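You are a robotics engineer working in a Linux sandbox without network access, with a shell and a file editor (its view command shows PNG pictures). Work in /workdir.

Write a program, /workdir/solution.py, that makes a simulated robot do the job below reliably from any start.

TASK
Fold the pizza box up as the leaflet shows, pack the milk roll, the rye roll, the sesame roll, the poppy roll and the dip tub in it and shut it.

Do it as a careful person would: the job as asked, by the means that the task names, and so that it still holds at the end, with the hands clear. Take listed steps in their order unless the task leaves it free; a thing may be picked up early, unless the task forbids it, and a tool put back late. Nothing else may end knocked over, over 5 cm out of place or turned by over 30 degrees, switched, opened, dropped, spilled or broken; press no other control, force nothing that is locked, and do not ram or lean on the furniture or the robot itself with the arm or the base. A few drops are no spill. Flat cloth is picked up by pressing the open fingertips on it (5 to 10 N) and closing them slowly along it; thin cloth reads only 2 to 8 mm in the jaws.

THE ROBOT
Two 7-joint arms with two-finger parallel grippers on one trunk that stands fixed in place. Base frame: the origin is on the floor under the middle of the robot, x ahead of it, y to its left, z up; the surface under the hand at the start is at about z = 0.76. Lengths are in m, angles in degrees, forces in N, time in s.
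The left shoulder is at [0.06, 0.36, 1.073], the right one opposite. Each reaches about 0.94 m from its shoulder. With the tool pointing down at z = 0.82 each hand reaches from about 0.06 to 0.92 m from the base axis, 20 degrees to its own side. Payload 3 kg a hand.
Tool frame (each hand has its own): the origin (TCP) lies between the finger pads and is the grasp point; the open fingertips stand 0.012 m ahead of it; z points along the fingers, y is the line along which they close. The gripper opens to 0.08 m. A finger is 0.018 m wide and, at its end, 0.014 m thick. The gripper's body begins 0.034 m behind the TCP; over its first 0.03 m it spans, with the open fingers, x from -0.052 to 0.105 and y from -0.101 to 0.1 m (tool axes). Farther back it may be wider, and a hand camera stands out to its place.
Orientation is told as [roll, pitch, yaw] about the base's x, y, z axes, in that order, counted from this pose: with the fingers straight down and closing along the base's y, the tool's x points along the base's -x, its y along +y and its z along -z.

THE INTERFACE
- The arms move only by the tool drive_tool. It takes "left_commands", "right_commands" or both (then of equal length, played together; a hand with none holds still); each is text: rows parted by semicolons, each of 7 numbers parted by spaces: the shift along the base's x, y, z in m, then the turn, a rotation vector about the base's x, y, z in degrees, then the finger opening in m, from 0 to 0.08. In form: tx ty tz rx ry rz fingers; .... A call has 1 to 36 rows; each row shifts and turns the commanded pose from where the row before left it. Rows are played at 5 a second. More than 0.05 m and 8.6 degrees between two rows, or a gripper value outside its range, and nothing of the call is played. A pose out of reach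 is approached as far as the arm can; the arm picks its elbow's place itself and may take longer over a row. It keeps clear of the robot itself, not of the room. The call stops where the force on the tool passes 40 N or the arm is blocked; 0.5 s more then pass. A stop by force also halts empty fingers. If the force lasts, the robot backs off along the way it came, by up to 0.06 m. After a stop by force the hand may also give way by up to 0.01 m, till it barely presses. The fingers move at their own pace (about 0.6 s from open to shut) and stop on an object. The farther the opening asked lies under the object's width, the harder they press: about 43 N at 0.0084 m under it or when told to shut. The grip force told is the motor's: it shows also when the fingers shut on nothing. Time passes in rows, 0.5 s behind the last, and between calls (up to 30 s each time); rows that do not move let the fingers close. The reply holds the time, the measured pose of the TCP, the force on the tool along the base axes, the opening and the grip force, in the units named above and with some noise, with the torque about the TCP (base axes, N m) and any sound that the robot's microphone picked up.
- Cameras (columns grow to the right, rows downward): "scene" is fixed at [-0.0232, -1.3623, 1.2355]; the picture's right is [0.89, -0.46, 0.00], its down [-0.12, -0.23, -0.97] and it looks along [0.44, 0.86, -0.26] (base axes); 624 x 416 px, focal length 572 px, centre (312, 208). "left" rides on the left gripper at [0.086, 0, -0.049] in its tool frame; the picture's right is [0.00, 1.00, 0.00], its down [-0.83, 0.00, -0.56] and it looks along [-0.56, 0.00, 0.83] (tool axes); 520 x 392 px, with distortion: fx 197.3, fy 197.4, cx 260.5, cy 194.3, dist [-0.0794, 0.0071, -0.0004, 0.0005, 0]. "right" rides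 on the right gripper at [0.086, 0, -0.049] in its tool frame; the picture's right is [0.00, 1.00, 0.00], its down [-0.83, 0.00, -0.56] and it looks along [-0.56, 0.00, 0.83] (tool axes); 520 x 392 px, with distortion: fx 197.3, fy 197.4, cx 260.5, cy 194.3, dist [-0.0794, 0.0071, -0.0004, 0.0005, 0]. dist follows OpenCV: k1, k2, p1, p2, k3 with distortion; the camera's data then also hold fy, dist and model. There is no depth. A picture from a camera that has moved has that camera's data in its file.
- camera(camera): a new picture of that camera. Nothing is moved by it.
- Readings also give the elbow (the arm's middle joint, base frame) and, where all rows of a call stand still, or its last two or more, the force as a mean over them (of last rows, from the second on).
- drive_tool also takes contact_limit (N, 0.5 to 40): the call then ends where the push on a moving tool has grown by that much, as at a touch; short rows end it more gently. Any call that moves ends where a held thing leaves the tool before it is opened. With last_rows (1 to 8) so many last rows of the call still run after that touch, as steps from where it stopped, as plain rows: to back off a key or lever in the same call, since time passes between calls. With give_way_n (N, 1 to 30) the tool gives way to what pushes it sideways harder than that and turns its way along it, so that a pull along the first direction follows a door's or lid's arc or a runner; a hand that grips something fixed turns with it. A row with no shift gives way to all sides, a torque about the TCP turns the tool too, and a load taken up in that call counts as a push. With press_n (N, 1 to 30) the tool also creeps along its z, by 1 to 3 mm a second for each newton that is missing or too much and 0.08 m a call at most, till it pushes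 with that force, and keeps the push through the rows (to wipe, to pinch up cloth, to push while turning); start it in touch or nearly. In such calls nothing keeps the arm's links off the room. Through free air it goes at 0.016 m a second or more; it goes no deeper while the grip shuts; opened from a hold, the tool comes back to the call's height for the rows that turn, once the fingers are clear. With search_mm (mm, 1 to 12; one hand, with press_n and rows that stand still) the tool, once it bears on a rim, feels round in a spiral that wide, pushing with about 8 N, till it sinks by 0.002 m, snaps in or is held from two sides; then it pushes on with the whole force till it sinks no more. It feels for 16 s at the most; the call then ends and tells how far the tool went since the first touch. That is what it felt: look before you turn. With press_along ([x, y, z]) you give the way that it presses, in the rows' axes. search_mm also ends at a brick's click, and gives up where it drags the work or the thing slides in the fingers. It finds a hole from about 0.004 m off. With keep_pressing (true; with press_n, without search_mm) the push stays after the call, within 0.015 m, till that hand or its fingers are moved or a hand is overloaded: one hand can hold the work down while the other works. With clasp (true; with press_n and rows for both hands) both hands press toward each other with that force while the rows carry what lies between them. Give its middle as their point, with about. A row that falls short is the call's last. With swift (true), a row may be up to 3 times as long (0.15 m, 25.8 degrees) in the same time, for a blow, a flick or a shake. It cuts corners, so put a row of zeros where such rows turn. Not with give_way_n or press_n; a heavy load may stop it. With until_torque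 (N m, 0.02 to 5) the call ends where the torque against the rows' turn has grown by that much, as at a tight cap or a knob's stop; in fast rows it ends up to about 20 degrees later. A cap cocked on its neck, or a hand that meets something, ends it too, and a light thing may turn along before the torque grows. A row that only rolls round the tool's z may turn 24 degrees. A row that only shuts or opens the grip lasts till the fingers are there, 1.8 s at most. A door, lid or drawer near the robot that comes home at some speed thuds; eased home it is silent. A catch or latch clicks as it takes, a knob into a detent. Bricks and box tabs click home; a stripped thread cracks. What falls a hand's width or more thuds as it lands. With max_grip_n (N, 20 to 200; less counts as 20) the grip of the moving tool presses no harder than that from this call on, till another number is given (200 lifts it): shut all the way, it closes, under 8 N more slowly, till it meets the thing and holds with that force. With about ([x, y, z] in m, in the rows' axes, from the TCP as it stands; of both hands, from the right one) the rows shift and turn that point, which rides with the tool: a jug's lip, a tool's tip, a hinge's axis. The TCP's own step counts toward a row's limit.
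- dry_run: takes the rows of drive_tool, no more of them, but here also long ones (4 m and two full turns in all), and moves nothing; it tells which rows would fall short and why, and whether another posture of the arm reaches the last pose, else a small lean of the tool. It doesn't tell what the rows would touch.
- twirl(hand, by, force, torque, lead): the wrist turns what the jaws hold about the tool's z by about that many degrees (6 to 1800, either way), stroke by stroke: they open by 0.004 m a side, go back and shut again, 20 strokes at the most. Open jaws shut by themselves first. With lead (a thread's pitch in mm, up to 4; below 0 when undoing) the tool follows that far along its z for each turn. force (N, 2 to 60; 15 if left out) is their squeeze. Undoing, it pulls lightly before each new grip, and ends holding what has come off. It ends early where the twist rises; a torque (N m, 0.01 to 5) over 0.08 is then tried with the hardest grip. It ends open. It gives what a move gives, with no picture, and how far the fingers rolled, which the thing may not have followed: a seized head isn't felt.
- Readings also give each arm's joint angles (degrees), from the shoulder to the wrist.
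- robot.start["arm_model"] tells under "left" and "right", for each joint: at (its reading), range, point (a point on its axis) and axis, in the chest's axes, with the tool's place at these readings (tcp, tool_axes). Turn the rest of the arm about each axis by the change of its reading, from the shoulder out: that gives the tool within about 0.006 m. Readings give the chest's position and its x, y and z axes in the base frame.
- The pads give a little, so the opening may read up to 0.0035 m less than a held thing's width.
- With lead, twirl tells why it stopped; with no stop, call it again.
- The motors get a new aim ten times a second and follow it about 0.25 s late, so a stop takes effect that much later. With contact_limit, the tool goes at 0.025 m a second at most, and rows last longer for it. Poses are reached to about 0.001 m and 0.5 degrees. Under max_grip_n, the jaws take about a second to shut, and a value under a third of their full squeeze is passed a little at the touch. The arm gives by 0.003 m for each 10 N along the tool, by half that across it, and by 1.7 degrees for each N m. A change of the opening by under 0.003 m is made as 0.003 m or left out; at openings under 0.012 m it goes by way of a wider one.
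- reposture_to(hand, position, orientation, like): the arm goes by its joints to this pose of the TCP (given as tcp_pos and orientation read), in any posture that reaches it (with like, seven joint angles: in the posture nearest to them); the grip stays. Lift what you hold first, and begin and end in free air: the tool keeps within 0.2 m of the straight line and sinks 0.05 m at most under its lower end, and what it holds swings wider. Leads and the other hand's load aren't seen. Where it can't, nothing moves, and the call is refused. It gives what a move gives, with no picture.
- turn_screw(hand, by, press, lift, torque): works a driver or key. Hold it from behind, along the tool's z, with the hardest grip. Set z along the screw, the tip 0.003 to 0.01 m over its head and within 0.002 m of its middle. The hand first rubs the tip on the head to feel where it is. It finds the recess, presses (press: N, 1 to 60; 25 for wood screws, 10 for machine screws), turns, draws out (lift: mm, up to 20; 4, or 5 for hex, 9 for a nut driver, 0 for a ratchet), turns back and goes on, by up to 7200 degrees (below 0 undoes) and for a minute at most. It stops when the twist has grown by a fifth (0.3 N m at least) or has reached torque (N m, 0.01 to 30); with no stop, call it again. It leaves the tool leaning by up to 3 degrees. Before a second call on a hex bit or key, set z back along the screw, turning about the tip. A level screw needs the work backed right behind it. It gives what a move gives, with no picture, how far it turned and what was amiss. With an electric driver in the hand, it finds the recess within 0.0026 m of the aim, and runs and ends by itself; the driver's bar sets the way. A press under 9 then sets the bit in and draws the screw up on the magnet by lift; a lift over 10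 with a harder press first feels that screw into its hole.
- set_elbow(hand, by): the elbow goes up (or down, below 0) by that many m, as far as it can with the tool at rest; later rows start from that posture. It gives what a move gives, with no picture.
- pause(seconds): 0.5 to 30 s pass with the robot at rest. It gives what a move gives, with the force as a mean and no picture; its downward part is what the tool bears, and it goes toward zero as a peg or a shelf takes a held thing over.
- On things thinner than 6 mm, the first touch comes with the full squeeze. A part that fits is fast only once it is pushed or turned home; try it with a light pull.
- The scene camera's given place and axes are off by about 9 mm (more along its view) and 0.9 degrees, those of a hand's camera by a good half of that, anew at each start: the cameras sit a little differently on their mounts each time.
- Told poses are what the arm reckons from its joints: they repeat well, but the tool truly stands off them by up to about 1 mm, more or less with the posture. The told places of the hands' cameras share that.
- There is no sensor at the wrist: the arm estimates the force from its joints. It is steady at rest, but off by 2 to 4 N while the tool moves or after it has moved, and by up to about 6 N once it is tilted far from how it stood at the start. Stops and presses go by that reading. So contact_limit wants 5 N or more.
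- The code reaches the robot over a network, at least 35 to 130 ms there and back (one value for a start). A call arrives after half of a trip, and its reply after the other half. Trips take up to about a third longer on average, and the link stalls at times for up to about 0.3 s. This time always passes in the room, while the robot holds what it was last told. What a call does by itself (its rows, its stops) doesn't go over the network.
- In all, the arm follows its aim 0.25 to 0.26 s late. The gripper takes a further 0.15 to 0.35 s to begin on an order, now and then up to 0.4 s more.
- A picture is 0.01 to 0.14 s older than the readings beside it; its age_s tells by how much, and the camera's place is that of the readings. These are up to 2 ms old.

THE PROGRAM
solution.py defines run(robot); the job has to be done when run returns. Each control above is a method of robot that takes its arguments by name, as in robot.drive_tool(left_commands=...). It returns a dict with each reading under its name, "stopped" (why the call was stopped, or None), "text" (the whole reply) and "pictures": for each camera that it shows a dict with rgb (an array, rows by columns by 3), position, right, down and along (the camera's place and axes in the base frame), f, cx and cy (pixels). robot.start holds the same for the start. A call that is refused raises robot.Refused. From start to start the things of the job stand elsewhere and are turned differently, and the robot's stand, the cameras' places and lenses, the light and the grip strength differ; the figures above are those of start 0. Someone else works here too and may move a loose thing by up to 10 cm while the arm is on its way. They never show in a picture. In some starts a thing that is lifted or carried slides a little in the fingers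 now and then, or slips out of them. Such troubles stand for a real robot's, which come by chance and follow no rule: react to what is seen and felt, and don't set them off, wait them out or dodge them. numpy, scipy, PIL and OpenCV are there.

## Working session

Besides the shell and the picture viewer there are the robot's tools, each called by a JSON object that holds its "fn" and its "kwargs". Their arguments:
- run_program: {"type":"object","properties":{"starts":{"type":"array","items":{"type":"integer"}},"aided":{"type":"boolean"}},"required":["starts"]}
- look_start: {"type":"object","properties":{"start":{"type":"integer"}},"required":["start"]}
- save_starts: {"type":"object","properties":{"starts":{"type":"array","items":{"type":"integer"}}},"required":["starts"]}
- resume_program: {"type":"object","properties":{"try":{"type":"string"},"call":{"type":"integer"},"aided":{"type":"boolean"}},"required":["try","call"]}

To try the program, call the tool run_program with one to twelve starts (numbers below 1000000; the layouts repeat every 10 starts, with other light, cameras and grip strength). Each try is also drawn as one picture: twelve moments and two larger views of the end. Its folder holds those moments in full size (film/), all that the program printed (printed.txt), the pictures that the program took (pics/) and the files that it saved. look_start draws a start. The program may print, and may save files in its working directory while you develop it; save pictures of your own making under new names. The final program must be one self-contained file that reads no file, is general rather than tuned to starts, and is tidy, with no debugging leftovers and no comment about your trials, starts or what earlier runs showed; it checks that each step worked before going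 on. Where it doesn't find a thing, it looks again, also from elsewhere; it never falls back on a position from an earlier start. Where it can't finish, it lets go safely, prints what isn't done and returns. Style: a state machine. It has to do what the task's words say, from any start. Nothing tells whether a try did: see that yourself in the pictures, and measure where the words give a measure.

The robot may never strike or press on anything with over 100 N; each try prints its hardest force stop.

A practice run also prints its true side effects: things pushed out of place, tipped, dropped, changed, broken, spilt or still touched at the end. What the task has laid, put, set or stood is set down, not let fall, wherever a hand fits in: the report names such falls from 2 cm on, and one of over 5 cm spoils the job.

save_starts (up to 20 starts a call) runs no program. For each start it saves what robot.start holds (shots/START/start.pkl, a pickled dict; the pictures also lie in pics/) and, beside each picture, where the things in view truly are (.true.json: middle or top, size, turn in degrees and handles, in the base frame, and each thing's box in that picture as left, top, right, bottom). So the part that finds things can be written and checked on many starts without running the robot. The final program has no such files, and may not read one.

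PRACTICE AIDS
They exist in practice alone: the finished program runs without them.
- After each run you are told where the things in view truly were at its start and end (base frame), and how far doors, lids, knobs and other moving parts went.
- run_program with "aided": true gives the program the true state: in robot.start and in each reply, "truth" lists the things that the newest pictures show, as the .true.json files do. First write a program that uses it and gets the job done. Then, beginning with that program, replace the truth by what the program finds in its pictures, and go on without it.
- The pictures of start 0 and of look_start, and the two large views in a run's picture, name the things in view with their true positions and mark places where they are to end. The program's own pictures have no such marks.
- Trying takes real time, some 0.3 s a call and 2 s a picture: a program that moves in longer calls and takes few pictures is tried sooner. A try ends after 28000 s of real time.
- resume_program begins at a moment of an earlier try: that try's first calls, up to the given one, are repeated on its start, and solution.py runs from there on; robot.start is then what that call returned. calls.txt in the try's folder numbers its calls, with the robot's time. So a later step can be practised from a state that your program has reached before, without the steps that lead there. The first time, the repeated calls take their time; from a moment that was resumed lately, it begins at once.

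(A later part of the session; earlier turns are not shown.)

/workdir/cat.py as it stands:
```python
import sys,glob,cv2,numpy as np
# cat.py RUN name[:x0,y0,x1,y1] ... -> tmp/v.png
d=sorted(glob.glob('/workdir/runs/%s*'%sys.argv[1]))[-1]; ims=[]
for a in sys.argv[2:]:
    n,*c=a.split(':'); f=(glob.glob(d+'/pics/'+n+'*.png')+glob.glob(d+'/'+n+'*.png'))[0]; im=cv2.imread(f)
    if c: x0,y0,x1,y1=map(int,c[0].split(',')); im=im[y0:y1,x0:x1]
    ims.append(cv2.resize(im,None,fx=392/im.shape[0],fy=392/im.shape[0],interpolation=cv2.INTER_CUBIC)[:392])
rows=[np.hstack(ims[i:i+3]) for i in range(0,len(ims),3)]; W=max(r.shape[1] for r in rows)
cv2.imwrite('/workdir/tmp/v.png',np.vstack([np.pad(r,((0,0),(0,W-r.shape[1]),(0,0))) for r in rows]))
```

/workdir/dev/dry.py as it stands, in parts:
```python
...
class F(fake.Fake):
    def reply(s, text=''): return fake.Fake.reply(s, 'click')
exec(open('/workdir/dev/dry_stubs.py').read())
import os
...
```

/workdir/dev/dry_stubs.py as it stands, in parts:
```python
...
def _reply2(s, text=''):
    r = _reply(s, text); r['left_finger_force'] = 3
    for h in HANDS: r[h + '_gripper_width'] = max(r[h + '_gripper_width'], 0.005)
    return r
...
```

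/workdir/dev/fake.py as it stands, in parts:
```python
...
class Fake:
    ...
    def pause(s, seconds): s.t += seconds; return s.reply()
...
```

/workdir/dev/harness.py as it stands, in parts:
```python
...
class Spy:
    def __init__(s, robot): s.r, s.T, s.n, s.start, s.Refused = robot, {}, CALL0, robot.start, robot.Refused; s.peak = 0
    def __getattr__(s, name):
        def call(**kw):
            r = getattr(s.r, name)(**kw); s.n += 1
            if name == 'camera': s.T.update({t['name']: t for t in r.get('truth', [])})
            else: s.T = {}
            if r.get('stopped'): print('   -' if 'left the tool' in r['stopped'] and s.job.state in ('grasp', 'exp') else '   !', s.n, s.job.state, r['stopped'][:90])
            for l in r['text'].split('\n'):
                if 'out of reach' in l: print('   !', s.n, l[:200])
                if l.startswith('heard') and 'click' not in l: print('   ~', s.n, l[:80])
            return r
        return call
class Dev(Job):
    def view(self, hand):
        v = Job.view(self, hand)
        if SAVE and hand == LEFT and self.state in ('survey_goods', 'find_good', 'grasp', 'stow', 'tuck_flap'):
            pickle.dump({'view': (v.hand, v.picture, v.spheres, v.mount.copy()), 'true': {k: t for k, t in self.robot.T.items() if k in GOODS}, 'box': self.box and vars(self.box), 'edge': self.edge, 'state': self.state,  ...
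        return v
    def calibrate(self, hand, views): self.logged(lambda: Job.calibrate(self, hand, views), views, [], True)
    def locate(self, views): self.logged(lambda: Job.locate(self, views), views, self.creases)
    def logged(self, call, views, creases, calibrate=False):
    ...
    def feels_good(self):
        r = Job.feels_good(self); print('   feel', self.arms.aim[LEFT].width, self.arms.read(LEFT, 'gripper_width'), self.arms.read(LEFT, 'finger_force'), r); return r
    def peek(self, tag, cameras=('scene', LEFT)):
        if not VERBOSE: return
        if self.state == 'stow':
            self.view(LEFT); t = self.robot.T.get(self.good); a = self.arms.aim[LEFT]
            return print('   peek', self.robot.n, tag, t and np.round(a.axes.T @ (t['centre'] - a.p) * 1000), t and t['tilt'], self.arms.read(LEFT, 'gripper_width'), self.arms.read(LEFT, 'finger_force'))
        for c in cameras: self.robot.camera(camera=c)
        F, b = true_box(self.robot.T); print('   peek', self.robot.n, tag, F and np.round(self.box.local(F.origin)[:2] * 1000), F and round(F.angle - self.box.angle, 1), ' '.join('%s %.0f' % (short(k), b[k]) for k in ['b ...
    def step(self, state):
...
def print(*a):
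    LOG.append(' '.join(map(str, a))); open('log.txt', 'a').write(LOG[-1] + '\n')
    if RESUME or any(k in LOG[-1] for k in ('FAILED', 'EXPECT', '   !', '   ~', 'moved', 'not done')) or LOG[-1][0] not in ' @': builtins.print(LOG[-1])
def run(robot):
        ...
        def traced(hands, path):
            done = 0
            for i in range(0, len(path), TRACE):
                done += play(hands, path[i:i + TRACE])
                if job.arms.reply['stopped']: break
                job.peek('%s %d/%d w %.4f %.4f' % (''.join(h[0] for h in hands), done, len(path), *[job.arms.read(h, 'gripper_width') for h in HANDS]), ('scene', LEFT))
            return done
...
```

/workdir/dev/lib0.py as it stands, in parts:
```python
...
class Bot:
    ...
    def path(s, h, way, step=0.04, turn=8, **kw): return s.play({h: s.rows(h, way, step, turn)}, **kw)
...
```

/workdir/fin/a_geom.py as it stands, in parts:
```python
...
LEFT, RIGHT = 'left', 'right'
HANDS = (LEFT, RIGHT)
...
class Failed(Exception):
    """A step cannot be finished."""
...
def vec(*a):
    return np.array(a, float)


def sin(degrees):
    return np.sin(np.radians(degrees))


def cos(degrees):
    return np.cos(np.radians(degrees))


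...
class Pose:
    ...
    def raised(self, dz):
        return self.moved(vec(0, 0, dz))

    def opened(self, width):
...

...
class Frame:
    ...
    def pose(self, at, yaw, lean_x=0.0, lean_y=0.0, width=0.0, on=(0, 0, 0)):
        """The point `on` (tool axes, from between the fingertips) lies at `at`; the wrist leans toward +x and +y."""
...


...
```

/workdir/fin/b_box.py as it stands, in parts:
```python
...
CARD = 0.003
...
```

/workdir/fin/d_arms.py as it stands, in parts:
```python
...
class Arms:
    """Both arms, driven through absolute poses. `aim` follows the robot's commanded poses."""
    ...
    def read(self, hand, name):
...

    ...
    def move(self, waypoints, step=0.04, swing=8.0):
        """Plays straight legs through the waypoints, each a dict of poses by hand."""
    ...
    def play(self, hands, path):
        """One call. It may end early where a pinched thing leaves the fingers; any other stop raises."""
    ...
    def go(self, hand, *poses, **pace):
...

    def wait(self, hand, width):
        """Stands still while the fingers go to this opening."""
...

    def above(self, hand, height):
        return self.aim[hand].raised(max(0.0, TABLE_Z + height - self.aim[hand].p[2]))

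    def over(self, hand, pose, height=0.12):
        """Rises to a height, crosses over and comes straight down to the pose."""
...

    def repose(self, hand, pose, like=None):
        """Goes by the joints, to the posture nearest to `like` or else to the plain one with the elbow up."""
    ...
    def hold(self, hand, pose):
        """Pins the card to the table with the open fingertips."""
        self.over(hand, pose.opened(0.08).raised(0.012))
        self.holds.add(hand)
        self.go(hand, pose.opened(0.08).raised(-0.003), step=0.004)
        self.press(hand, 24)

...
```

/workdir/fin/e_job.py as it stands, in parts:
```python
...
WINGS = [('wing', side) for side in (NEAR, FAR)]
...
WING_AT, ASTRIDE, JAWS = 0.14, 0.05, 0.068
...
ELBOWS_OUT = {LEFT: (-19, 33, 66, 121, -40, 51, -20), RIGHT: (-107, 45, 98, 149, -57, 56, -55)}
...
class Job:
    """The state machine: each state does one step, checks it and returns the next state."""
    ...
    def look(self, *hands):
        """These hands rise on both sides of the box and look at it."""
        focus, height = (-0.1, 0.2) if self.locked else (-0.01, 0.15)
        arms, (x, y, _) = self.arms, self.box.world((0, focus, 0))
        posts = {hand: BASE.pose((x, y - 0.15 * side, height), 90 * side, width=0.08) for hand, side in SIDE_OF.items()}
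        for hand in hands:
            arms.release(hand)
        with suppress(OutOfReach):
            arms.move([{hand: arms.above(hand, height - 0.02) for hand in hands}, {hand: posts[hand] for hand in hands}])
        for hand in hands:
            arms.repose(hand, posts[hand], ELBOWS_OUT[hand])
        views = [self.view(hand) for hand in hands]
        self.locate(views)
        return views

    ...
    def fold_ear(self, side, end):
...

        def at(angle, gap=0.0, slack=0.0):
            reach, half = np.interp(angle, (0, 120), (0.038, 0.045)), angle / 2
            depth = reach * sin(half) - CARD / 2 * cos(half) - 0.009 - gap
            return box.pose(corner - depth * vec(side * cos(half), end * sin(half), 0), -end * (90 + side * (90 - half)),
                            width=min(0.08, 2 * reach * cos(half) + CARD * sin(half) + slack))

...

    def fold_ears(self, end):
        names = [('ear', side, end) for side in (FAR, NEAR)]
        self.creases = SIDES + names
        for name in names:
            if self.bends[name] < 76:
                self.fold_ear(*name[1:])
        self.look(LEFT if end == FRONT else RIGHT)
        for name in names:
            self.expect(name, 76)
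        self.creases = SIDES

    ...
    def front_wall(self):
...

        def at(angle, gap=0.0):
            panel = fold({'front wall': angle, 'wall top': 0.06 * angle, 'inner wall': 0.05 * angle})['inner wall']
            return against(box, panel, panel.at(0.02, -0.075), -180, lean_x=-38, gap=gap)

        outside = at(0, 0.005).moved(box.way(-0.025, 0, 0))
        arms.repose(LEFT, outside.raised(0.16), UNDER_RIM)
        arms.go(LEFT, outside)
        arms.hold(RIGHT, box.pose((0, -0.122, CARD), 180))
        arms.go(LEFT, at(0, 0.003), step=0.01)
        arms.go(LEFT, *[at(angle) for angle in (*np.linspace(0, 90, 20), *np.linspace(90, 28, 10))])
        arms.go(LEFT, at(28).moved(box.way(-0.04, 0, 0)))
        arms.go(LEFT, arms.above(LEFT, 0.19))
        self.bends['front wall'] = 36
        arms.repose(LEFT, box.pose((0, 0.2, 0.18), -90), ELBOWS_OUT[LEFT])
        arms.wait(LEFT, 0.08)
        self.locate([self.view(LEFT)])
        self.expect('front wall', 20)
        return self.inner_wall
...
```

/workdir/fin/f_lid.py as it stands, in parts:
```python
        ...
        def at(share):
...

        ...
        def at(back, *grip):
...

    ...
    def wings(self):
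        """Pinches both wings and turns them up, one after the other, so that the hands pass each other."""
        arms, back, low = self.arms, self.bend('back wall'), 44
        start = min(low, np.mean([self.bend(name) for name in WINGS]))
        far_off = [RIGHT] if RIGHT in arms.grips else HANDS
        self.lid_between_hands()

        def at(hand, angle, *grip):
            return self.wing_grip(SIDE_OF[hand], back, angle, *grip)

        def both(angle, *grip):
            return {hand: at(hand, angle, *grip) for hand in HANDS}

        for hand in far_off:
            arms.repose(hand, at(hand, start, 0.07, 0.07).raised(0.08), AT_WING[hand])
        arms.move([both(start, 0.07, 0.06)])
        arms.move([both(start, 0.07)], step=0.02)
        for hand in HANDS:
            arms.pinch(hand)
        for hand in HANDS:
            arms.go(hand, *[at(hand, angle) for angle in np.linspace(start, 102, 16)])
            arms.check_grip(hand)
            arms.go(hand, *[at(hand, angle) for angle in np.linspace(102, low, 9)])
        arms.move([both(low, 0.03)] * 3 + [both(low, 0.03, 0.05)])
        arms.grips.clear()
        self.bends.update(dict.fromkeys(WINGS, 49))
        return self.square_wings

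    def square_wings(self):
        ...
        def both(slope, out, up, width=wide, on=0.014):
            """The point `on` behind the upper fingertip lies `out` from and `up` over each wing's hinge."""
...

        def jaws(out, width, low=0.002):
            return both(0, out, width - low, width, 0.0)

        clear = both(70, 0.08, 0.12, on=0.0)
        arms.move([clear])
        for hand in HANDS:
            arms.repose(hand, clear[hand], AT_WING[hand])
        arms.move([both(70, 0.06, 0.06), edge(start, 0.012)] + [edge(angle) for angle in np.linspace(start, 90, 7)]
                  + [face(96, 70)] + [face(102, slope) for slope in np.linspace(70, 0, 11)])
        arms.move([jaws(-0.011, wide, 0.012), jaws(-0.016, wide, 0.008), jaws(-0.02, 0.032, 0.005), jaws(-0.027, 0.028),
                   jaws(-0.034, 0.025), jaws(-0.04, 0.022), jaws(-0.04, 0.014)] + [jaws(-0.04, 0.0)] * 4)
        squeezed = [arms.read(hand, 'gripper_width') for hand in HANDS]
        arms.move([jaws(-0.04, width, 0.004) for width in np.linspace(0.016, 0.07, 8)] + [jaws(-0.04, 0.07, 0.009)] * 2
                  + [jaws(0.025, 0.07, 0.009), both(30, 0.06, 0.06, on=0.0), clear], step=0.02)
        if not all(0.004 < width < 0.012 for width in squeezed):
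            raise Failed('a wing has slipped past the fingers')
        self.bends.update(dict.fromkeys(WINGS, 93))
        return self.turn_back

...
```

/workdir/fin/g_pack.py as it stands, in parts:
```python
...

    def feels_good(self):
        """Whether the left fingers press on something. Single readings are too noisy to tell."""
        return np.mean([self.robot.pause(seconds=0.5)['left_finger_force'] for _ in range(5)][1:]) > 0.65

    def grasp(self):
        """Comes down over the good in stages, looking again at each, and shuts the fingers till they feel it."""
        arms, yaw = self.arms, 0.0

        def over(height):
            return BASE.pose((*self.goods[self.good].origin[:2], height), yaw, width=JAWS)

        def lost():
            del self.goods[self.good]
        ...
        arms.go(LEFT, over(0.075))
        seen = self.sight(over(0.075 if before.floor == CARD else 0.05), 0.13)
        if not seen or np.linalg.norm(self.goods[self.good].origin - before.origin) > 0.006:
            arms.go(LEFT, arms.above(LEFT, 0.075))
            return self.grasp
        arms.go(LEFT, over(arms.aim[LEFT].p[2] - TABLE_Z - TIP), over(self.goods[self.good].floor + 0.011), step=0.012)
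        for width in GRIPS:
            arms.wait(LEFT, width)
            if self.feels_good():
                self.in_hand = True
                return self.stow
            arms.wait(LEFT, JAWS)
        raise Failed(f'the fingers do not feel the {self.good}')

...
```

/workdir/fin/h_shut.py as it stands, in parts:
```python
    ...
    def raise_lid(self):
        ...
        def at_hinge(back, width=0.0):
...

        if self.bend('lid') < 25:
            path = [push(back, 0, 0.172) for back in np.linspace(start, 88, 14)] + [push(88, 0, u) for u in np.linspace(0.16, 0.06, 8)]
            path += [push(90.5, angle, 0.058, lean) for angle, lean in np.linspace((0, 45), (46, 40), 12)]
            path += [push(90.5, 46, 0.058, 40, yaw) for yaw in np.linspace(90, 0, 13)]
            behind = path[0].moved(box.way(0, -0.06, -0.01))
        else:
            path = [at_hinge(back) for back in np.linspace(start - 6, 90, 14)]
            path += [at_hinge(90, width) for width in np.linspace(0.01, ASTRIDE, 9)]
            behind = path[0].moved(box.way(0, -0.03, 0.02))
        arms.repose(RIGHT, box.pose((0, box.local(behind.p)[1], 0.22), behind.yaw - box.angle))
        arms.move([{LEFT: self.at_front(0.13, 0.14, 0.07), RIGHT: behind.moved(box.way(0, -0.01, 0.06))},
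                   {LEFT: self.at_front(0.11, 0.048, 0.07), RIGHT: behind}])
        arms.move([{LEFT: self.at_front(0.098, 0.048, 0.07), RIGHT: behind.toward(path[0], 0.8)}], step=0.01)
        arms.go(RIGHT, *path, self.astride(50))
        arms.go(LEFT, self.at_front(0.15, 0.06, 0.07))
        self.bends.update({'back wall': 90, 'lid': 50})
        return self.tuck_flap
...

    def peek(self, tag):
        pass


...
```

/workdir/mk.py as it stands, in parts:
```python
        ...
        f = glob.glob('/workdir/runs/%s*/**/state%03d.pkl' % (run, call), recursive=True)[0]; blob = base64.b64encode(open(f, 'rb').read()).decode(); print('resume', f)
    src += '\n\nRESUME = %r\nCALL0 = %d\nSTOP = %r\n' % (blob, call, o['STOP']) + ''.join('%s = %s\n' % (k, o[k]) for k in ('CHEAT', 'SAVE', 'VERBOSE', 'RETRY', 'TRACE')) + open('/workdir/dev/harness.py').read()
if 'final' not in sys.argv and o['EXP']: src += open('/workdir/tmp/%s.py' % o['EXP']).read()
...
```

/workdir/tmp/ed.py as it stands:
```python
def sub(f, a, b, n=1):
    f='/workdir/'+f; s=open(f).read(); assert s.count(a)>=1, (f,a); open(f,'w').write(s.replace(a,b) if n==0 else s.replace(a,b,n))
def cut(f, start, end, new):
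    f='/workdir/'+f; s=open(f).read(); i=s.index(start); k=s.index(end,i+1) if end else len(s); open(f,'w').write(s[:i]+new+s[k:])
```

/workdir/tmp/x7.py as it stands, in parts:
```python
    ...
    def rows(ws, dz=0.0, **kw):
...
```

```bash
cd /workdir; echo START2; grep -v '   see\|   feel\|^@.*grasp\|^@.*stow\|^@.*find\|lifted\|carried' runs/071_start2/log.txt | sed -n '/back_wall/,$p' | cut -c1-150; for s in 1 2 5; do echo S$s; grep '   feel\|lifted\|   - ' runs/071_start$s/log.txt | awk '/feel/ {printf "%.1f:%s ", $2*1000, $4} /   - / {printf "! "} /lifted/ {print $0}'; done
```

```text
START2
@187 back_wall
   look 195 (0.588 -0.150 -90.0) err -0.3 1.1 0.3 154/163 | 
@202 flap
   peek 203 enter [ 0. -1.] -0.4 wn 8 [-1.  3. -0.] [ 1.  2. -1.]
@210 wings
@223 square_wings
   peek 224 enter [-1. -1.] -0.1 bw 24 lid -1 flap 49 wn 44 wf 44 [ 0.  2. -1.] [ 3.  3. -2.]
square_wings: a wing has slipped past the fingers
   look 235 (0.607 -0.135 -86.0) err -0.6 1.1 0.1 310/353 | bw 25/26
@235 turn_back
   peek 236 enter [ 1. -1.] -0.1 bw 26 lid -2 wn 69 wf 92 [-0.  1. -2.] [-1.  1. -1.]
   look 241 (0.607 -0.135 -86.0) err -0.7 1.1 0.1 310/350 | bw 25/26
   look 252 (0.501 -0.122 -0.0) err -0.2 1.3 0.0 361/402 | bw 24/? flap 50/49 wn 73/69 wf 93/92
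@252 square_wings
   peek 253 enter [ 0. -1.] -0.0 lid -2 flap 49 wn 69 wf 92 [ 0. -0. -1.] [ 0.  2. -1.]
@266 turn_back
   peek 267 enter [6. 5.] 0.0 bw 24 lid -2 flap 49 wn 92 wf 97 [-1.  1. -1.] [ 3.  3. -2.]
   look 272 (0.605 -0.156 -90.0) err -0.8 1.4 0.0 350/371 | bw 23/24 flap 50/? wn 97/92 wf 105/97
   look 283 (0.500 -0.120 0.2) err 0.1 1.4 0.0 386/435 | bw 22/? flap 49/49 wn 93/92 wf 98/97
   - 305 grasp stopped in row 4 (left hand): the held thing left the tool; the commanded pose is now the 
   - 362 grasp stopped in row 4 (left hand): the held thing left the tool; the commanded pose is now the 
   - 398 grasp stopped in row 3 (left hand): the held thing left the tool; the commanded pose is now the 
   moved poppy roll [ 53. 156.] 0.008 hand z 0.125
   - 438 grasp stopped in row 4 (left hand): the held thing left the tool; the commanded pose is now the 
@480 raise_lid
   look 485 (0.500 -0.120 0.2) err -0.1 1.2 0.0 385/432 | bw 22/? lid 0/-2
@491 tuck_flap
   peek 495 ajar [7. 0.] -0.1 bw 90 lid 65 flap 49 wn 92 wf 97 [ 0.  1. -3.] [1. 3. 3.]
   peek 499 flap in [6. 1.] -0.0 bw 86 lid 73 flap 97 wn 92 [2. 7. 1.] [ 1. -0. -0.]
   peek 502 down [7. 1.] -0.0 bw 86 lid 76 flap 96 wn 92 [ 3.  8. -5.] [-4. -3. 26.]
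   peek 507 out [7. 1.] 0.2 bw 87 lid 88 flap 90 wn 92 wf 96 [ 1.  1. -1.] [1. 2. 4.]
@507 press_lid
   peek 511 pressed [6. 2.] -0.0 bw 88 lid 93 flap 87 wn 92 [ 1.  1. -1.] [ 1.  2. -2.]
   look 518 (0.507 -0.118 0.2) err 0.2 1.2 0.2 446/523 | bw 87/88 lid 91/93
S1
50.5:0.0 48.9:0.5 ! 47.3:0.7    peek 308 lifted [-1.  0.  9.] 0 0.0469 0.8
50.5:6.2    peek 329 lifted [ 1.  1. 10.] 0 0.0515 5.7
50.5:0.0 48.9:0.6 ! 47.3:1.4 ! 45.7:1.0    peek 373 lifted [ 0. -0. 11.] 0 0.0455 1.5
50.5:0.0 48.9:0.8 47.3:0.9    peek 408 lifted [ 1. -1.  9.] 0 0.0462 1.0
50.5:17.2    peek 429 lifted [ 0. -1. 10.] 0 0.0518 17.0
S2
50.5:0.1 48.9:0.2 ! 47.3:1.0    peek 313 lifted [-1.  0.  8.] 0 0.0473 0.9
50.5:4.8    peek 334 lifted [-0. -1. 10.] 1 0.0518 5.2
50.5:0.0 48.9:0.0 ! 47.3:0.8    peek 370 lifted [-1. -1. 10.] 0 0.0473 0.7
50.5:0.0 48.9:0.1 ! 47.3:2.1    peek 406 lifted [-2.  0. 29.] 0 0.0462 0.1
50.5:0.0 48.9:0.1 ! 47.3:0.6 45.7:1.0    peek 453 lifted [-1.  1. 10.] 0 0.0459 0.8
50.5:17.8    peek 474 lifted [-0. -0. 10.] 0 0.0521 17.6
S5
50.5:0.1 48.9:0.2 ! 47.3:0.9 ! 45.7:1.3    peek 282 lifted [ 2. -1.  9.] 0 0.0456 1.3
50.5:6.0    peek 303 lifted [ 0.  1. 10.] 1 0.0515 6.6
50.5:0.0 48.9:0.6    peek 331 lifted [ 1.  1. 29.] 0 0.0491 0.2
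50.5:0.0 48.9:0.0 ! 47.3:1.3    peek 371 lifted [-0. -1. 10.] 1 0.0472 0.8
50.5:0.2 48.9:0.6 ! 47.3:2.1    peek 407 lifted [-0.  0. 29.] 0 0.0468 0.1
50.5:0.1 48.9:0.5 ! 47.3:0.6    peek 447 lifted [1. 0. 9.] 1 0.0472 0.9
50.5:20.4    peek 468 lifted [ 1.  1. 11.] 0 0.0515 20.0
```

```bash
cd /workdir; for s in 1 5; do sed -n '/raise_lid/,$p' runs/071_start$s/log.txt | cut -c1-150; grep -A1 '^@.*square_wings\|^@.*turn_back' runs/071_start$s/log.txt | grep peek; done; sed -n 106,123p runs/071_start4/calls.txt | tr '\n' ';'; ls runs/071_start4/pics | grep png | sed -n 17,26p | tr '\n' ' '; sed -n 250,262p runs/071_start1/calls.txt | tr '\n' ';'
```

```text
@435 raise_lid
   look 440 (0.516 -0.121 0.0) err -0.2 0.7 -0.3 319/323 | bw 23/? lid -1/-2
@446 tuck_flap
   peek 450 ajar [5. 1.] 0.2 bw 90 lid 67 flap 48 wn 92 wf 92 [ 1.  1. -1.] [ 0. -2.  4.]
   peek 454 flap in [5. 1.] 0.2 bw 87 lid 72 flap 97 wn 92 [-0.  6.  1.] [-1. -6.  3.]
   peek 457 down [ 5. -0.] 0.2 bw 87 lid 90 flap 89 wn 91 [ 1.  4. -1.] [-0. -7.  7.]
   peek 462 out [5. 1.] 0.2 bw 88 lid 92 flap 88 wn 91 wf 91 [ 1.  1. -1.] [ 0. -2.  4.]
@462 press_lid
   peek 466 pressed [5. 1.] 0.2 bw 88 lid 93 flap 87 wn 91 [-0.  0.  0.] [-0. -2.  2.]
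   look 473 (0.521 -0.119 0.0) err 0.8 1.0 -0.2 416/437 | bw 88/88 lid 91/93
   peek 237 enter [-0. -1.] 0.0 bw 24 lid -1 flap 50 wn 44 wf 45 [-1. -2.  1.] [-0. -2. -0.]
   peek 244 enter [-5.  2.] -0.1 bw 24 lid -2 flap 49 wn 92 wf 92 [-1. -0. -0.] [ 0. -1. -0.]
   peek 262 enter [-0. -1.] 0.1 lid -2 flap 49 wn 92 wf 92 [ 0. -0. -2.] [-0. -1.  1.]
@474 raise_lid
   look 479 (0.611 -0.121 -0.2) err -0.3 -0.6 0.1 267/319 | bw 26/? lid -4/-2
@485 tuck_flap
   peek 489 ajar [ 6. -1.] 0.2 bw 90 lid 67 flap 49 wn 92 wf 92 [ 0.  0. -0.] [0. 0. 5.]
   peek 493 flap in [ 6. -0.] 0.1 bw 87 lid 73 flap 96 wn 92 [0. 5. 2.] [-0. -5.  3.]
   peek 496 down [ 6. -1.] 0.1 bw 87 lid 90 flap 89 wn 92 [ 2.  4. -1.] [-0. -4.  7.]
   peek 501 out [ 6. -1.] 0.0 bw 88 lid 91 flap 88 wn 92 wf 92 [-0. -0. -1.] [ 1. -3.  5.]
@501 press_lid
   peek 505 pressed [6. 0.] 0.1 bw 88 lid 93 flap 87 wn 92 [ 1. -1. -0.] [ 0. -2.  1.]
   look 512 (0.617 -0.121 0.0) err 0.2 -0.6 0.6 309/395 | bw 88/88 lid 89/93
   peek 221 enter [ 1. -1.] -1.1 bw 25 lid -1 flap 50 wn 43 wf 46 [ 1. -2. -2.] [ 1. -0.  0.]
   peek 228 enter [-3.  2.] 0.0 bw 24 lid -2 flap 49 wn 93 wf 92 [ 1. -1. -2.] [ 1. -0.  1.]
106 192.8 s reposture_to;107 192.9 s camera;108 193.0 s camera;109 197.7 s drive_tool;110 199.2 s drive_tool;111 200.2 s drive_tool;112 201.2 s drive_tool;113 202.0 s drive_tool;114 206.4 s drive_tool;115 212.6 s drive_tool;116 215.4 s drive_tool;117 221.3 s drive_tool;118 227.5 s drive_tool;119 230.5 s drive_tool;120 233.1 s drive_tool;121 234.0 s reposture_to;122 234.1 s camera;123 236.3 s drive_tool;067_left.png 068_right.png 095_left.png 096_right.png 120_right.png 132_left.png 133_right.png 150_right.png 161_left.png 162_right.png 250 509.5 s drive_tool;251 513.0 s reposture_to;252 514.8 s drive_tool;253 516.6 s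 drive_tool;254 522.4 s drive_tool;255 524.1 s drive_tool;256 526.0 s drive_tool;257 527.2 s drive_tool;258 530.1 s reposture_to;259 531.1 s reposture_to;260 531.1 s camera;261 531.2 s camera;262 533.2 s camera;
```

```bash
cd /workdir; python cat.py 071_start4 132_left 133_right 150_right; sed -n 105,116p runs/071_start4/calls.txt | cut -c1-80; ls runs/071_start4/film; python - <<'EOF'
import cv2,numpy as np,glob
a=cv2.imread('/workdir/tmp/v.png'); print(a.shape)
EOF
```

```text
105 191.7 s reposture_to
106 192.8 s reposture_to
107 192.9 s camera
108 193.0 s camera
109 197.7 s drive_tool
110 199.2 s drive_tool
111 200.2 s drive_tool
112 201.2 s drive_tool
113 202.0 s drive_tool
114 206.4 s drive_tool
115 212.6 s drive_tool
116 215.4 s drive_tool
00_0s.png
01_27s.png
02_54s.png
03_85s.png
04_111s.png
05_146s.png
06_183s.png
07_233s.png
08_292s.png
09_365s.png
10_457s.png
11_552s.png
(392, 1560, 3)
```

View /workdir/tmp/v.png

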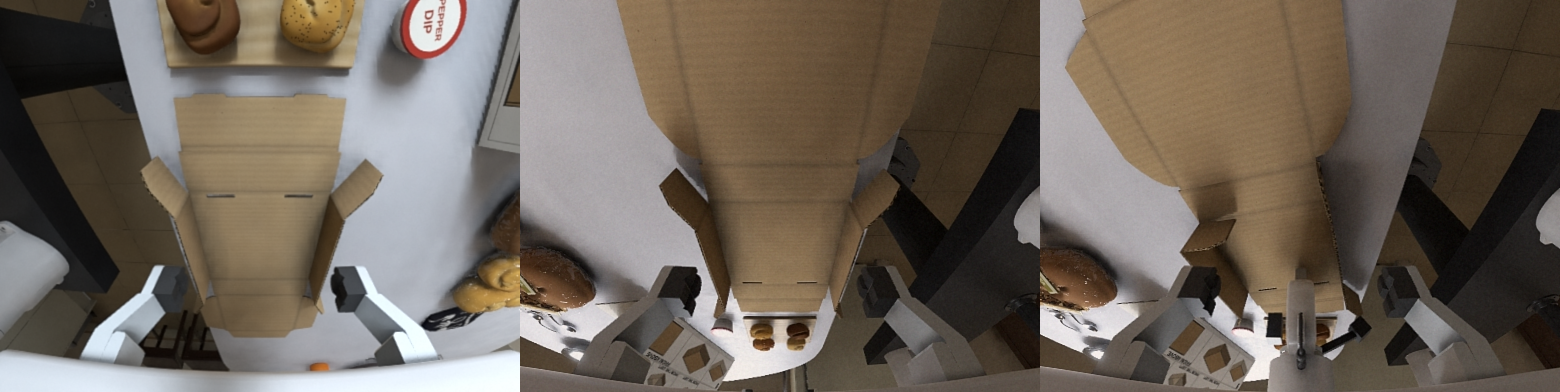

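```bash
cd /workdir; python - <<'EOF'
exec(open('/workdir/tmp/ed.py').read())
sub('dev/harness.py', "for k in ['back wall', 'lid', 'flap'] + WINGS if k in b)", "for k in (['back wall', 'lid', 'flap'] + WINGS if self.locked else self.creases) if k in b)")
sub('dev/harness.py', "('scene', LEFT))\n            return done", "('scene', hands[0]))\n            return done")
sub('dev/harness.py', "            done = 0\n", "            done = 0\n            if len(path) < 12: return play(hands, path)\n")
sub('dev/harness.py', "r = Job.feels_good(self); print('   feel', self.arms.aim[LEFT].width, self.arms.read(LEFT, 'gripper_width'), self.arms.read(LEFT, 'finger_force'), r); return r",
 "self.robot.felt = []; r = Job.feels_good(self); print('   feel %.1f %.1f/%.1f' % (self.arms.aim[LEFT].width * 1000, self.arms.read(LEFT, 'gripper_width') * 1000, self.arms.read(LEFT, 'finger_force')), *self.robot.felt, r); return r")
sub('dev/harness.py', "            else: s.T = {}\n", "            else: s.T = {}\n            if name == 'pause': s.felt.append('%.1f/%.1f' % (r['left_gripper_width'] * 1000, r['left_finger_force']))\n")
sub('dev/harness.py', "s.peak = 0", "s.felt = []")
EOF
python mk.py RESUME=071_start4@97 TRACE=6 STOP=front_ears
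```

```text
resume /workdir/runs/071_start4/state097.pkl
```

{"fn": "resume_program", "kwargs": {"try": "071_start4", "call": 97, "aided": true}}

```text
start 4: the program ran to its end; ended at 254 s after 92 calls; force stops 0; side effects: roll box is still touched; roll box front is still touched; roll box roll is still touched; picture: runs/072_start4/film.png
truly, at the start (base frame, m): pizza box middle [0.563, -0.32, 0.761], turned -164.0 degrees; milk roll middle [0.487, 0.072, 0.782], turned -90.0 degrees; pizza box inside top [0.564, -0.322, 0.763], turned -164.0 degrees; rye roll middle [0.487, -0.012, 0.781], turned -65.0 degrees; sesame roll middle [0.573, 0.072, 0.781], turned -40.0 degrees; poppy roll middle [0.573, -0.012, 0.781], turned -15.0 degrees; dip tub middle [0.666, -0.011, 0.773], turned -77.0 degrees; pizza box leaflet middle [0.83, 0.11, 0.893], turned -75.0 degrees; pizza box right side middle [0.449, -0.352, 0.761], turned to 0.0 degrees (shut 90.0, open 0.0); bread board middle [0.53, 0.03, 0.764], turned -90.0 degrees; pizza box right front ear middle [0.417, -0.234, 0.761], turned to -0.0 degrees (shut 90.0, open 0.0); pizza box right back ear middle [0.483, -0.47, 0.761], turned to 0.0 degrees (shut 90.0, open 0.0); pizza box front wall middle [0.53, -0.201, 0.761], turned to -0.0 degrees (shut 90.0, open 0.0); pizza box back wall middle [0.596, -0.439, 0.761], turned to -0.0 degrees (shut 90.0, open 0.0); pizza box wall top middle [0.522, -0.172, 0.761], turned to -0.0 degrees (shut 90.0, open 0.0); pizza box inner wall middle [0.514, -0.144, 0.761], turned to 0.0 degrees (shut 90.0, open 0.0)
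truly, at the end (base frame, m): pizza box middle [0.532, -0.287, 0.761], turned 180.0 degrees; milk roll middle [0.487, 0.072, 0.782], turned -90.0 degrees; pizza box inside top [0.532, -0.289, 0.763], turned 180.0 degrees; rye roll middle [0.487, -0.012, 0.781], turned -65.0 degrees; sesame roll middle [0.573, 0.072, 0.781], turned -40.0 degrees; poppy roll middle [0.573, -0.012, 0.781], turned -15.0 degrees; dip tub middle [0.666, -0.011, 0.773], turned -77.0 degrees; pizza box front wall middle [0.532, -0.164, 0.761], turned to -0.1 degrees (shut 90.0, open 0.0); pizza box wall top middle [0.532, -0.134, 0.761], turned to 0.4 degrees (shut 90.0, open 0.0); pizza box inner wall middle [0.532, -0.104, 0.762], turned to 0.0 degrees (shut 90.0, open 0.0); pizza box right front ear middle [0.425, -0.167, 0.787], turned to -26.6 degrees (shut 90.0, open 0.0); pizza box left front ear middle [0.641, -0.169, 0.787], turned to -32.3 degrees (shut 90.0, open 0.0); pizza box right side middle [0.438, -0.287, 0.788], turned to 85.5 degrees (shut 90.0, open 0.0); pizza box left side middle [0.625, -0.287, 0.788], turned to 86.0 degrees (shut 90.0, open 0.0); pizza box right back ear middle [0.467, -0.381, 0.79], turned to 87.8 degrees (shut 90.0, open 0.0); pizza box left back ear middle [0.596, -0.382, 0.79], turned to 86.6 degrees (shut 90.0, open 0.0)
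truly, parts that move: pizza box right side turns from 90 (shut) to 0 (open) degrees: 0 at the start, 0 to 155.6 on the way, 85.5 at the end; pizza box right front ear turns from 90 (shut) to 0 (open) degrees: -0 at the start, -52.8 to -0 on the way, -26.6 at the end; pizza box right back ear turns from 90 (shut) to 0 (open) degrees: 0 at the start, -60.8 to 161.9 on the way, 87.8 at the end; pizza box front wall turns from 90 (shut) to 0 (open) degrees: -0 at the start, -0.1 to 0.2 on the way, -0.1 at the end; pizza box back wall turns from 90 (shut) to 0 (open) degrees: -0 at the start, -0 to 9.2 on the way, 0.8 at the end; pizza box wall top turns from 90 (shut) to 0 (open) degrees: -0 at the start, -0 to 0.4 on the way, 0.4 at the end; pizza box inner wall turns from 90 (shut) to 0 (open) degrees: 0 at the start, 0 to 0 on the way, 0 at the end; pizza box left side turns from 90 (shut) to 0 (open) degrees: 0 at the start, -0.1 to 156.7 on the way, 86 at the end
 101 l 6/18 w 0.0795 0.0799 [-2. -0.] 0.3  [-0. -1.  1.] [-0.  0. -1.]
   peek 104 l 12/18 w 0.0795 0.0799 [-2. -0.] 0.4 sn 90 sf 90 [-0. -2.  0.] [ 0.  0. -1.]
   peek 107 l 18/18 w 0.0795 0.0799 [-2. -0.] 0.4 sn 90 sf 90 [-1. -1.  1.] [ 0.  0. -1.]
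   look 116 (0.530 -0.284 0.2) err 0.5 -0.1 0.1 330/358 | sn 89/? sf 90/?
   peek 119 l 6/16 w 0.0795 0.0795 [-1.  0.] -0.1  [-1. -0.  1.] [ 1.  1. -1.]
   peek 122 l 12/16 w 0.0795 0.0795 [-0.  0.] -0.2 sn 90 sf 90 [-0.  1.  0.] [ 1.  1. -0.]
   peek 125 l 16/16 w 0.0795 0.0795 [-0.  0.] -0.2 sn 90 sf 90 [-1.  1.  0.] [ 1.  1. -0.]
   peek 133 r 6/18 w 0.0795 0.0795 [ 1. -1.] -0.2 sn 90 sf 90 efB -28 [-7.  5. 23.] [-1. -1. -1.]
   peek 136 r 12/18 w 0.0795 0.0795 [ 1. -1.] -0.2 sn 90 sf 90 efB -28 [-7.  5. 23.] [ 0. -0.  0.]
   peek 139 r 18/18 w 0.0795 0.0795 [ 1. -1.] -0.1 sn 90 sf 90 efB -28 [-7.  7. 23.] [0. 0. 0.]
   peek 142 r 6/28 w 0.0795 0.0747 [ 1. -1.] -0.1 sn 90 sf 96 efB 8 [-6.  5. 23.] [ 3.  1. -0.]
   peek 145 r 12/28 w 0.0795 0.0747 [-0. -2.] -0.5 sn 90 sf 92 efB 54 [-6.  4. 22.] [ 1. -2.  1.]
   peek 148 r 18/28 w 0.0795 0.0592 [-0. -2.] -0.5 sn 90 sf 91 efB 102 [-6.  4. 23.] [ 0. -1. -0.]
   peek 151 r 24/28 w 0.0795 0.0296 [-2. -3.] -1.3 sn 90 sf 89 efB 149 [-5.  1. 21.] [-1. -1. -2.]
   peek 154 r 28/28 w 0.0795 0.0189 [-2. -3.] -1.3 sn 90 sf 87 efB 162 [-5.  1. 21.] [-1. -0. -1.]
   peek 158 r 6/26 w 0.0795 0.0795 [-2. -3.] -1.2 sn 90 sf 86 efB 87 [-4.  1. 20.] [ 1.  0. -0.]
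   peek 161 r 12/26 w 0.0795 0.0795 [-2. -3.] -1.2 sn 90 sf 86 efB 87 enB -30 [-4.  1. 20.] [0. 0. 0.]
   peek 164 r 18/26 w 0.0795 0.0795 [-2. -3.] -1.2 sn 90 sf 86 enB -30 [-4.  1. 21.] [ 0.  2. -2.]
   peek 167 r 24/26 w 0.0795 0.0795 [-2. -3.] -1.1 sn 90 sf 86 enB -30 [-5.  1. 22.] [-0.  1. -1.]
   peek 170 r 26/26 w 0.0795 0.0795 [-2. -3.] -1.1 sn 90 sf 86 enB -30 [-4.  2. 21.] [ 0. -0. -1.]
   peek 173 r 6/28 w 0.0795 0.0747 [-2. -3.] -1.1 sn 96 sf 86 enB 11 [-4.  1. 21.] [-2.  0. -0.]
   peek 176 r 12/28 w 0.0795 0.0747 [-1. -3.] -1.2 sn 92 sf 86 efB 87 enB 56 [-4.  0. 21.] [-1. -1.  1.]
   peek 179 r 18/28 w 0.0795 0.0570 [-0. -3.] -0.5 sn 91 sf 86 efB 87 enB 103 [-2.  1. 20.] [-0. -1. -1.]
   peek 182 r 24/28 w 0.0795 0.0300 [ 1. -3.] -0.3 sn 88 sf 86 efB 87 enB 147 [-1. -1. 20.] [ 1. -0. -1.]
   peek 185 r 28/28 w 0.0795 0.0181 [ 1. -3.] -0.3 sn 88 sf 86 efB 87 enB 162 [-2. -1. 20.] [ 0. -1. -0.]
   look 189 (0.532 -0.287 -0.0) err 0.7 0.8 -0.0 149/157 | sn 84/86 sf 86/86 efB 87/87 enB 87/88
@189 front_ears
```

```bash
cd /workdir
python - <<'EOF'
exec(open('/workdir/tmp/ed.py').read())
cut('fin/e_job.py', "        def at(angle, gap=0.0, slack=0.0):", "    def fold_ears", '''        def at(angle, gap=0.0):
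            reach, half = np.interp(angle, (0, 120), (0.038, 0.045)), angle / 2
            depth = reach * sin(half) - CARD / 2 * cos(half) - 0.009 - gap
            return box.pose(corner - depth * vec(side * cos(half), end * sin(half), 0), -end * (90 + side * (90 - half)),
                            width=min(0.08, 2 * reach * cos(half) + CARD * sin(half)))

        start = np.clip(self.bends['ear', side, end], -30, 75)
        arms.over(hand, at(start, 0.012).opened(0.08))
        arms.go(hand, *[at(angle) for angle in np.linspace(start, 160, 26)], *[at(160)] * 3)
        squeezed = arms.squeeze(hand) > 2
        arms.wait(hand, 0.08)
        arms.go(hand, *[at(angle, 0.004).opened(0.08) for angle in np.linspace(160, 75, 8)])
        if not squeezed:
            raise Failed('an ear has slipped past the fingers')
        self.bends['ear', side, end] = 87

''')
sub('fin/d_arms.py', '''    def above(self, hand, height):''', '''    def squeeze(self, hand, readings=2):
        """The force between the fingers at rest, as a mean: single readings are noisy."""
        self.robot.pause(seconds=0.5)
        return np.mean([self.robot.pause(seconds=0.5)[hand + '_finger_force'] for _ in range(readings)])

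    def above(self, hand, height):''')
cut('fin/g_pack.py', "    def feels_good(self):", "    def grasp(self):", "")
sub('fin/g_pack.py', "if self.feels_good():", "if arms.squeeze(LEFT, 4) > 0.65:")
sub('fin/d_arms.py', "raised(-0.003), step=0.004)", "raised(-0.003), step=0.002)")
cut('fin/f_lid.py', "        arms.move([jaws(-0.011, wide, 0.012)", "        if not all(0.004", '''        arms.move([jaws(-0.011, wide, 0.006), jaws(-0.016, wide)] + [jaws(-0.016, 0.024)] * 3
                  + [jaws(out, 0.024) for out in (-0.022, -0.028, -0.034, -0.04)] + [jaws(-0.04, 0.0)] * 4)
        squeezed = [arms.read(hand, 'gripper_width') for hand in HANDS]
        arms.move([jaws(-0.04, 0.07)] * 3 + [jaws(-0.04, 0.07, 0.026)] * 2
                  + [jaws(0.025, 0.07, 0.026), both(30, 0.06, 0.06, on=0.0), clear], step=0.02)
''')
sub('fin/f_lid.py', '''        def jaws(out, width, low=0.002):
            return both(0, out, width - low, width, 0.0)''', '''        def jaws(out, width, middle=0.01):
            return both(0, out, middle + width / 2, width, 0.0)''')
sub('fin/f_lid.py', "dict.fromkeys(WINGS, 49)", "dict.fromkeys(WINGS, low)")
sub('fin/h_shut.py', "            path += [at_hinge(90, width) for width in np.linspace(0.01, ASTRIDE, 9)]\n",
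 "            for width in np.linspace(0.01, ASTRIDE, 5):\n                path += [path[-1].opened(width), at_hinge(90, width)]\n")
sub('fin/e_job.py', '''        for hand in hands:
            arms.repose(hand, posts[hand], ELBOWS_OUT[hand])
''', '''        for hand in hands:
            with suppress(self.robot.Refused):
                arms.repose(hand, posts[hand], ELBOWS_OUT[hand])
''')
cut('dev/harness.py', "    def feels_good(self):", "    def peek(", "")
sub('dev/harness.py', "class Dev(Job):", '''_squeeze = Arms.squeeze
def squeeze(self, hand, readings=2):
    self.robot.felt = []; self.robot.hand = hand; r = _squeeze(self, hand, readings)
    print('   feel %.1f %.1f/%.1f' % (self.aim[hand].width * 1000, self.read(hand, 'gripper_width') * 1000, self.read(hand, 'finger_force')), *self.robot.felt, '= %.2f' % r); return r
Arms.squeeze = squeeze
class Dev(Job):''')
sub('dev/harness.py', "(r['left_gripper_width'] * 1000, r['left_finger_force'])", "(r[s.hand + '_gripper_width'] * 1000, r[s.hand + '_finger_force'])")
sub('dev/harness.py', "s.felt = []", "s.felt = []; s.hand = LEFT")
sub('dev/harness.py', "            r = getattr(s.r, name)(**kw); s.n += 1\n", "            try: r = getattr(s.r, name)(**kw); s.n += 1\n            except s.Refused as e: print('   ! refused', s.n, s.job.state, name, kw.get('hand'), str(e)[:100], [s.job.arms.reply[h + '_joint angles'] for h in HANDS]); raise\n")
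sub('dev/dry_stubs.py', "r['left_finger_force'] = 3", "r['left_finger_force'] = r['right_finger_force'] = 3")
EOF
python dev/dry.py 04 | grep -v 'inner_wall\|lock_tabs';  python mk.py RESUME=071_start4@97 STOP=find_good RETRY=1
```

```text
== layout 0
time 710.9000000000161
== layout 4
time 723.5000000000178
resume /workdir/runs/071_start4/state097.pkl
```

{"fn": "resume_program", "kwargs": {"try": "071_start4", "call": 97, "aided": true}}

```text
start 4: the program ran to its end; ended at 347 s after 93 calls; force stops 0; side effects: none; picture: runs/073_start4/film.png
truly, at the start (base frame, m): pizza box middle [0.563, -0.32, 0.761], turned -164.0 degrees; milk roll middle [0.487, 0.072, 0.782], turned -90.0 degrees; pizza box inside top [0.564, -0.322, 0.763], turned -164.0 degrees; rye roll middle [0.487, -0.012, 0.781], turned -65.0 degrees; sesame roll middle [0.573, 0.072, 0.781], turned -40.0 degrees; poppy roll middle [0.573, -0.012, 0.781], turned -15.0 degrees; dip tub middle [0.666, -0.011, 0.773], turned -77.0 degrees; pizza box leaflet middle [0.83, 0.11, 0.893], turned -75.0 degrees; pizza box right side middle [0.449, -0.352, 0.761], turned to 0.0 degrees (shut 90.0, open 0.0); bread board middle [0.53, 0.03, 0.764], turned -90.0 degrees; pizza box right front ear middle [0.417, -0.234, 0.761], turned to -0.0 degrees (shut 90.0, open 0.0); pizza box right back ear middle [0.483, -0.47, 0.761], turned to 0.0 degrees (shut 90.0, open 0.0); pizza box front wall middle [0.53, -0.201, 0.761], turned to -0.0 degrees (shut 90.0, open 0.0); pizza box back wall middle [0.596, -0.439, 0.761], turned to -0.0 degrees (shut 90.0, open 0.0); pizza box wall top middle [0.522, -0.172, 0.761], turned to -0.0 degrees (shut 90.0, open 0.0); pizza box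 inner wall middle [0.514, -0.144, 0.761], turned to 0.0 degrees (shut 90.0, open 0.0)
truly, at the end (base frame, m): pizza box middle [0.529, -0.289, 0.762], turned 179.0 degrees; milk roll middle [0.487, 0.072, 0.782], turned -90.0 degrees; pizza box inside top [0.529, -0.291, 0.763], turned 179.0 degrees; rye roll middle [0.487, -0.012, 0.781], turned -65.0 degrees; sesame roll middle [0.573, 0.072, 0.781], turned -40.0 degrees; poppy roll middle [0.573, -0.012, 0.781], turned -15.0 degrees; dip tub middle [0.666, -0.011, 0.773], turned -77.0 degrees; pizza box left back ear middle [0.592, -0.381, 0.79], turned to 96.4 degrees (shut 90.0, open 0.0); pizza box front wall middle [0.532, -0.166, 0.762], turned to -0.0 degrees (shut 90.0, open 0.0); pizza box left side middle [0.622, -0.291, 0.788], turned to 86.4 degrees (shut 90.0, open 0.0); pizza box wall top middle [0.532, -0.136, 0.762], turned to 0.4 degrees (shut 90.0, open 0.0); pizza box right front ear middle [0.427, -0.168, 0.788], turned to -26.5 degrees (shut 90.0, open 0.0); pizza box inner wall middle [0.533, -0.107, 0.762], turned to 0.0 degrees (shut 90.0, open 0.0); pizza box left front ear middle [0.641, -0.174, 0.787], turned to -32.3 degrees (shut 90.0, open 0.0); pizza box back wall middle [0.527, -0.413, 0.762], turned to 1.5 degrees (shut 90.0, open 0.0); pizza box right side middle [0.438, -0.288, 0.788], turned to 89.5 degrees (shut 90.0, open 0.0)
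truly, parts that move: pizza box right side turns from 90 (shut) to 0 (open) degrees: 0 at the start, 0 to 89.7 on the way, 89.5 at the end; pizza box right front ear turns from 90 (shut) to 0 (open) degrees: -0 at the start, -26.6 to -0 on the way, -26.5 at the end; pizza box right back ear turns from 90 (shut) to 0 (open) degrees: 0 at the start, -30.3 to 0 on the way, -30.2 at the end; pizza box front wall turns from 90 (shut) to 0 (open) degrees: -0 at the start, -0.1 to -0 on the way, -0 at the end; pizza box back wall turns from 90 (shut) to 0 (open) degrees: -0 at the start, -0 to 1.5 on the way, 1.5 at the end; pizza box wall top turns from 90 (shut) to 0 (open) degrees: -0 at the start, -0 to 0.4 on the way, 0.4 at the end; pizza box inner wall turns from 90 (shut) to 0 (open) degrees: 0 at the start, 0 to 0 on the way, 0 at the end; pizza box left front ear turns from 90 (shut) to 0 (open) degrees: -32.4 at the start, -32.4 to -32.3 on the way, -32.3 at the end
@97 back_ears
   look 108 (0.530 -0.284 0.2) err 0.6 0.1 0.1 333/361 | sn 89/? sf 90/?
   feel 18.6 18.5/0.1 18.5/0.6 18.5/0.5 18.5/0.2 = 0.35
back_ears: an ear has slipped past the fingers
   look 130 (0.528 -0.286 -0.9) err 0.6 -0.2 0.2 316/337 | sn 89/? sf 86/? efB 32/94 enB -34/-30
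@130 back_ears
   feel 18.6 18.9/0.6 18.9/0.2 18.9/0.2 18.9/0.0 = 0.10
back_ears: an ear has slipped past the fingers
   look 152 (0.529 -0.287 -0.9) err 0.6 0.2 0.0 313/335 | sn 89/? sf 87/? efB 33/96 enB -35/-30
@152 back_ears
   feel 18.6 18.1/0.6 18.1/0.4 18.1/1.3 18.1/0.3 = 0.80
back_ears: an ear has slipped past the fingers
   look 174 (0.529 -0.288 -1.1) err 0.7 0.3 0.1 312/335 | sn 89/? sf 87/? efB 34/96 enB -35/-30
@174 back_ears
   feel 18.6 18.9/1.3 18.9/0.5 18.9/0.1 18.9/0.1 = 0.10
back_ears: an ear has slipped past the fingers
Not done: folding the box, packing the milk roll, packing the rye roll, packing the sesame roll, packing the poppy roll, packing the dip tub, shutting the box
```

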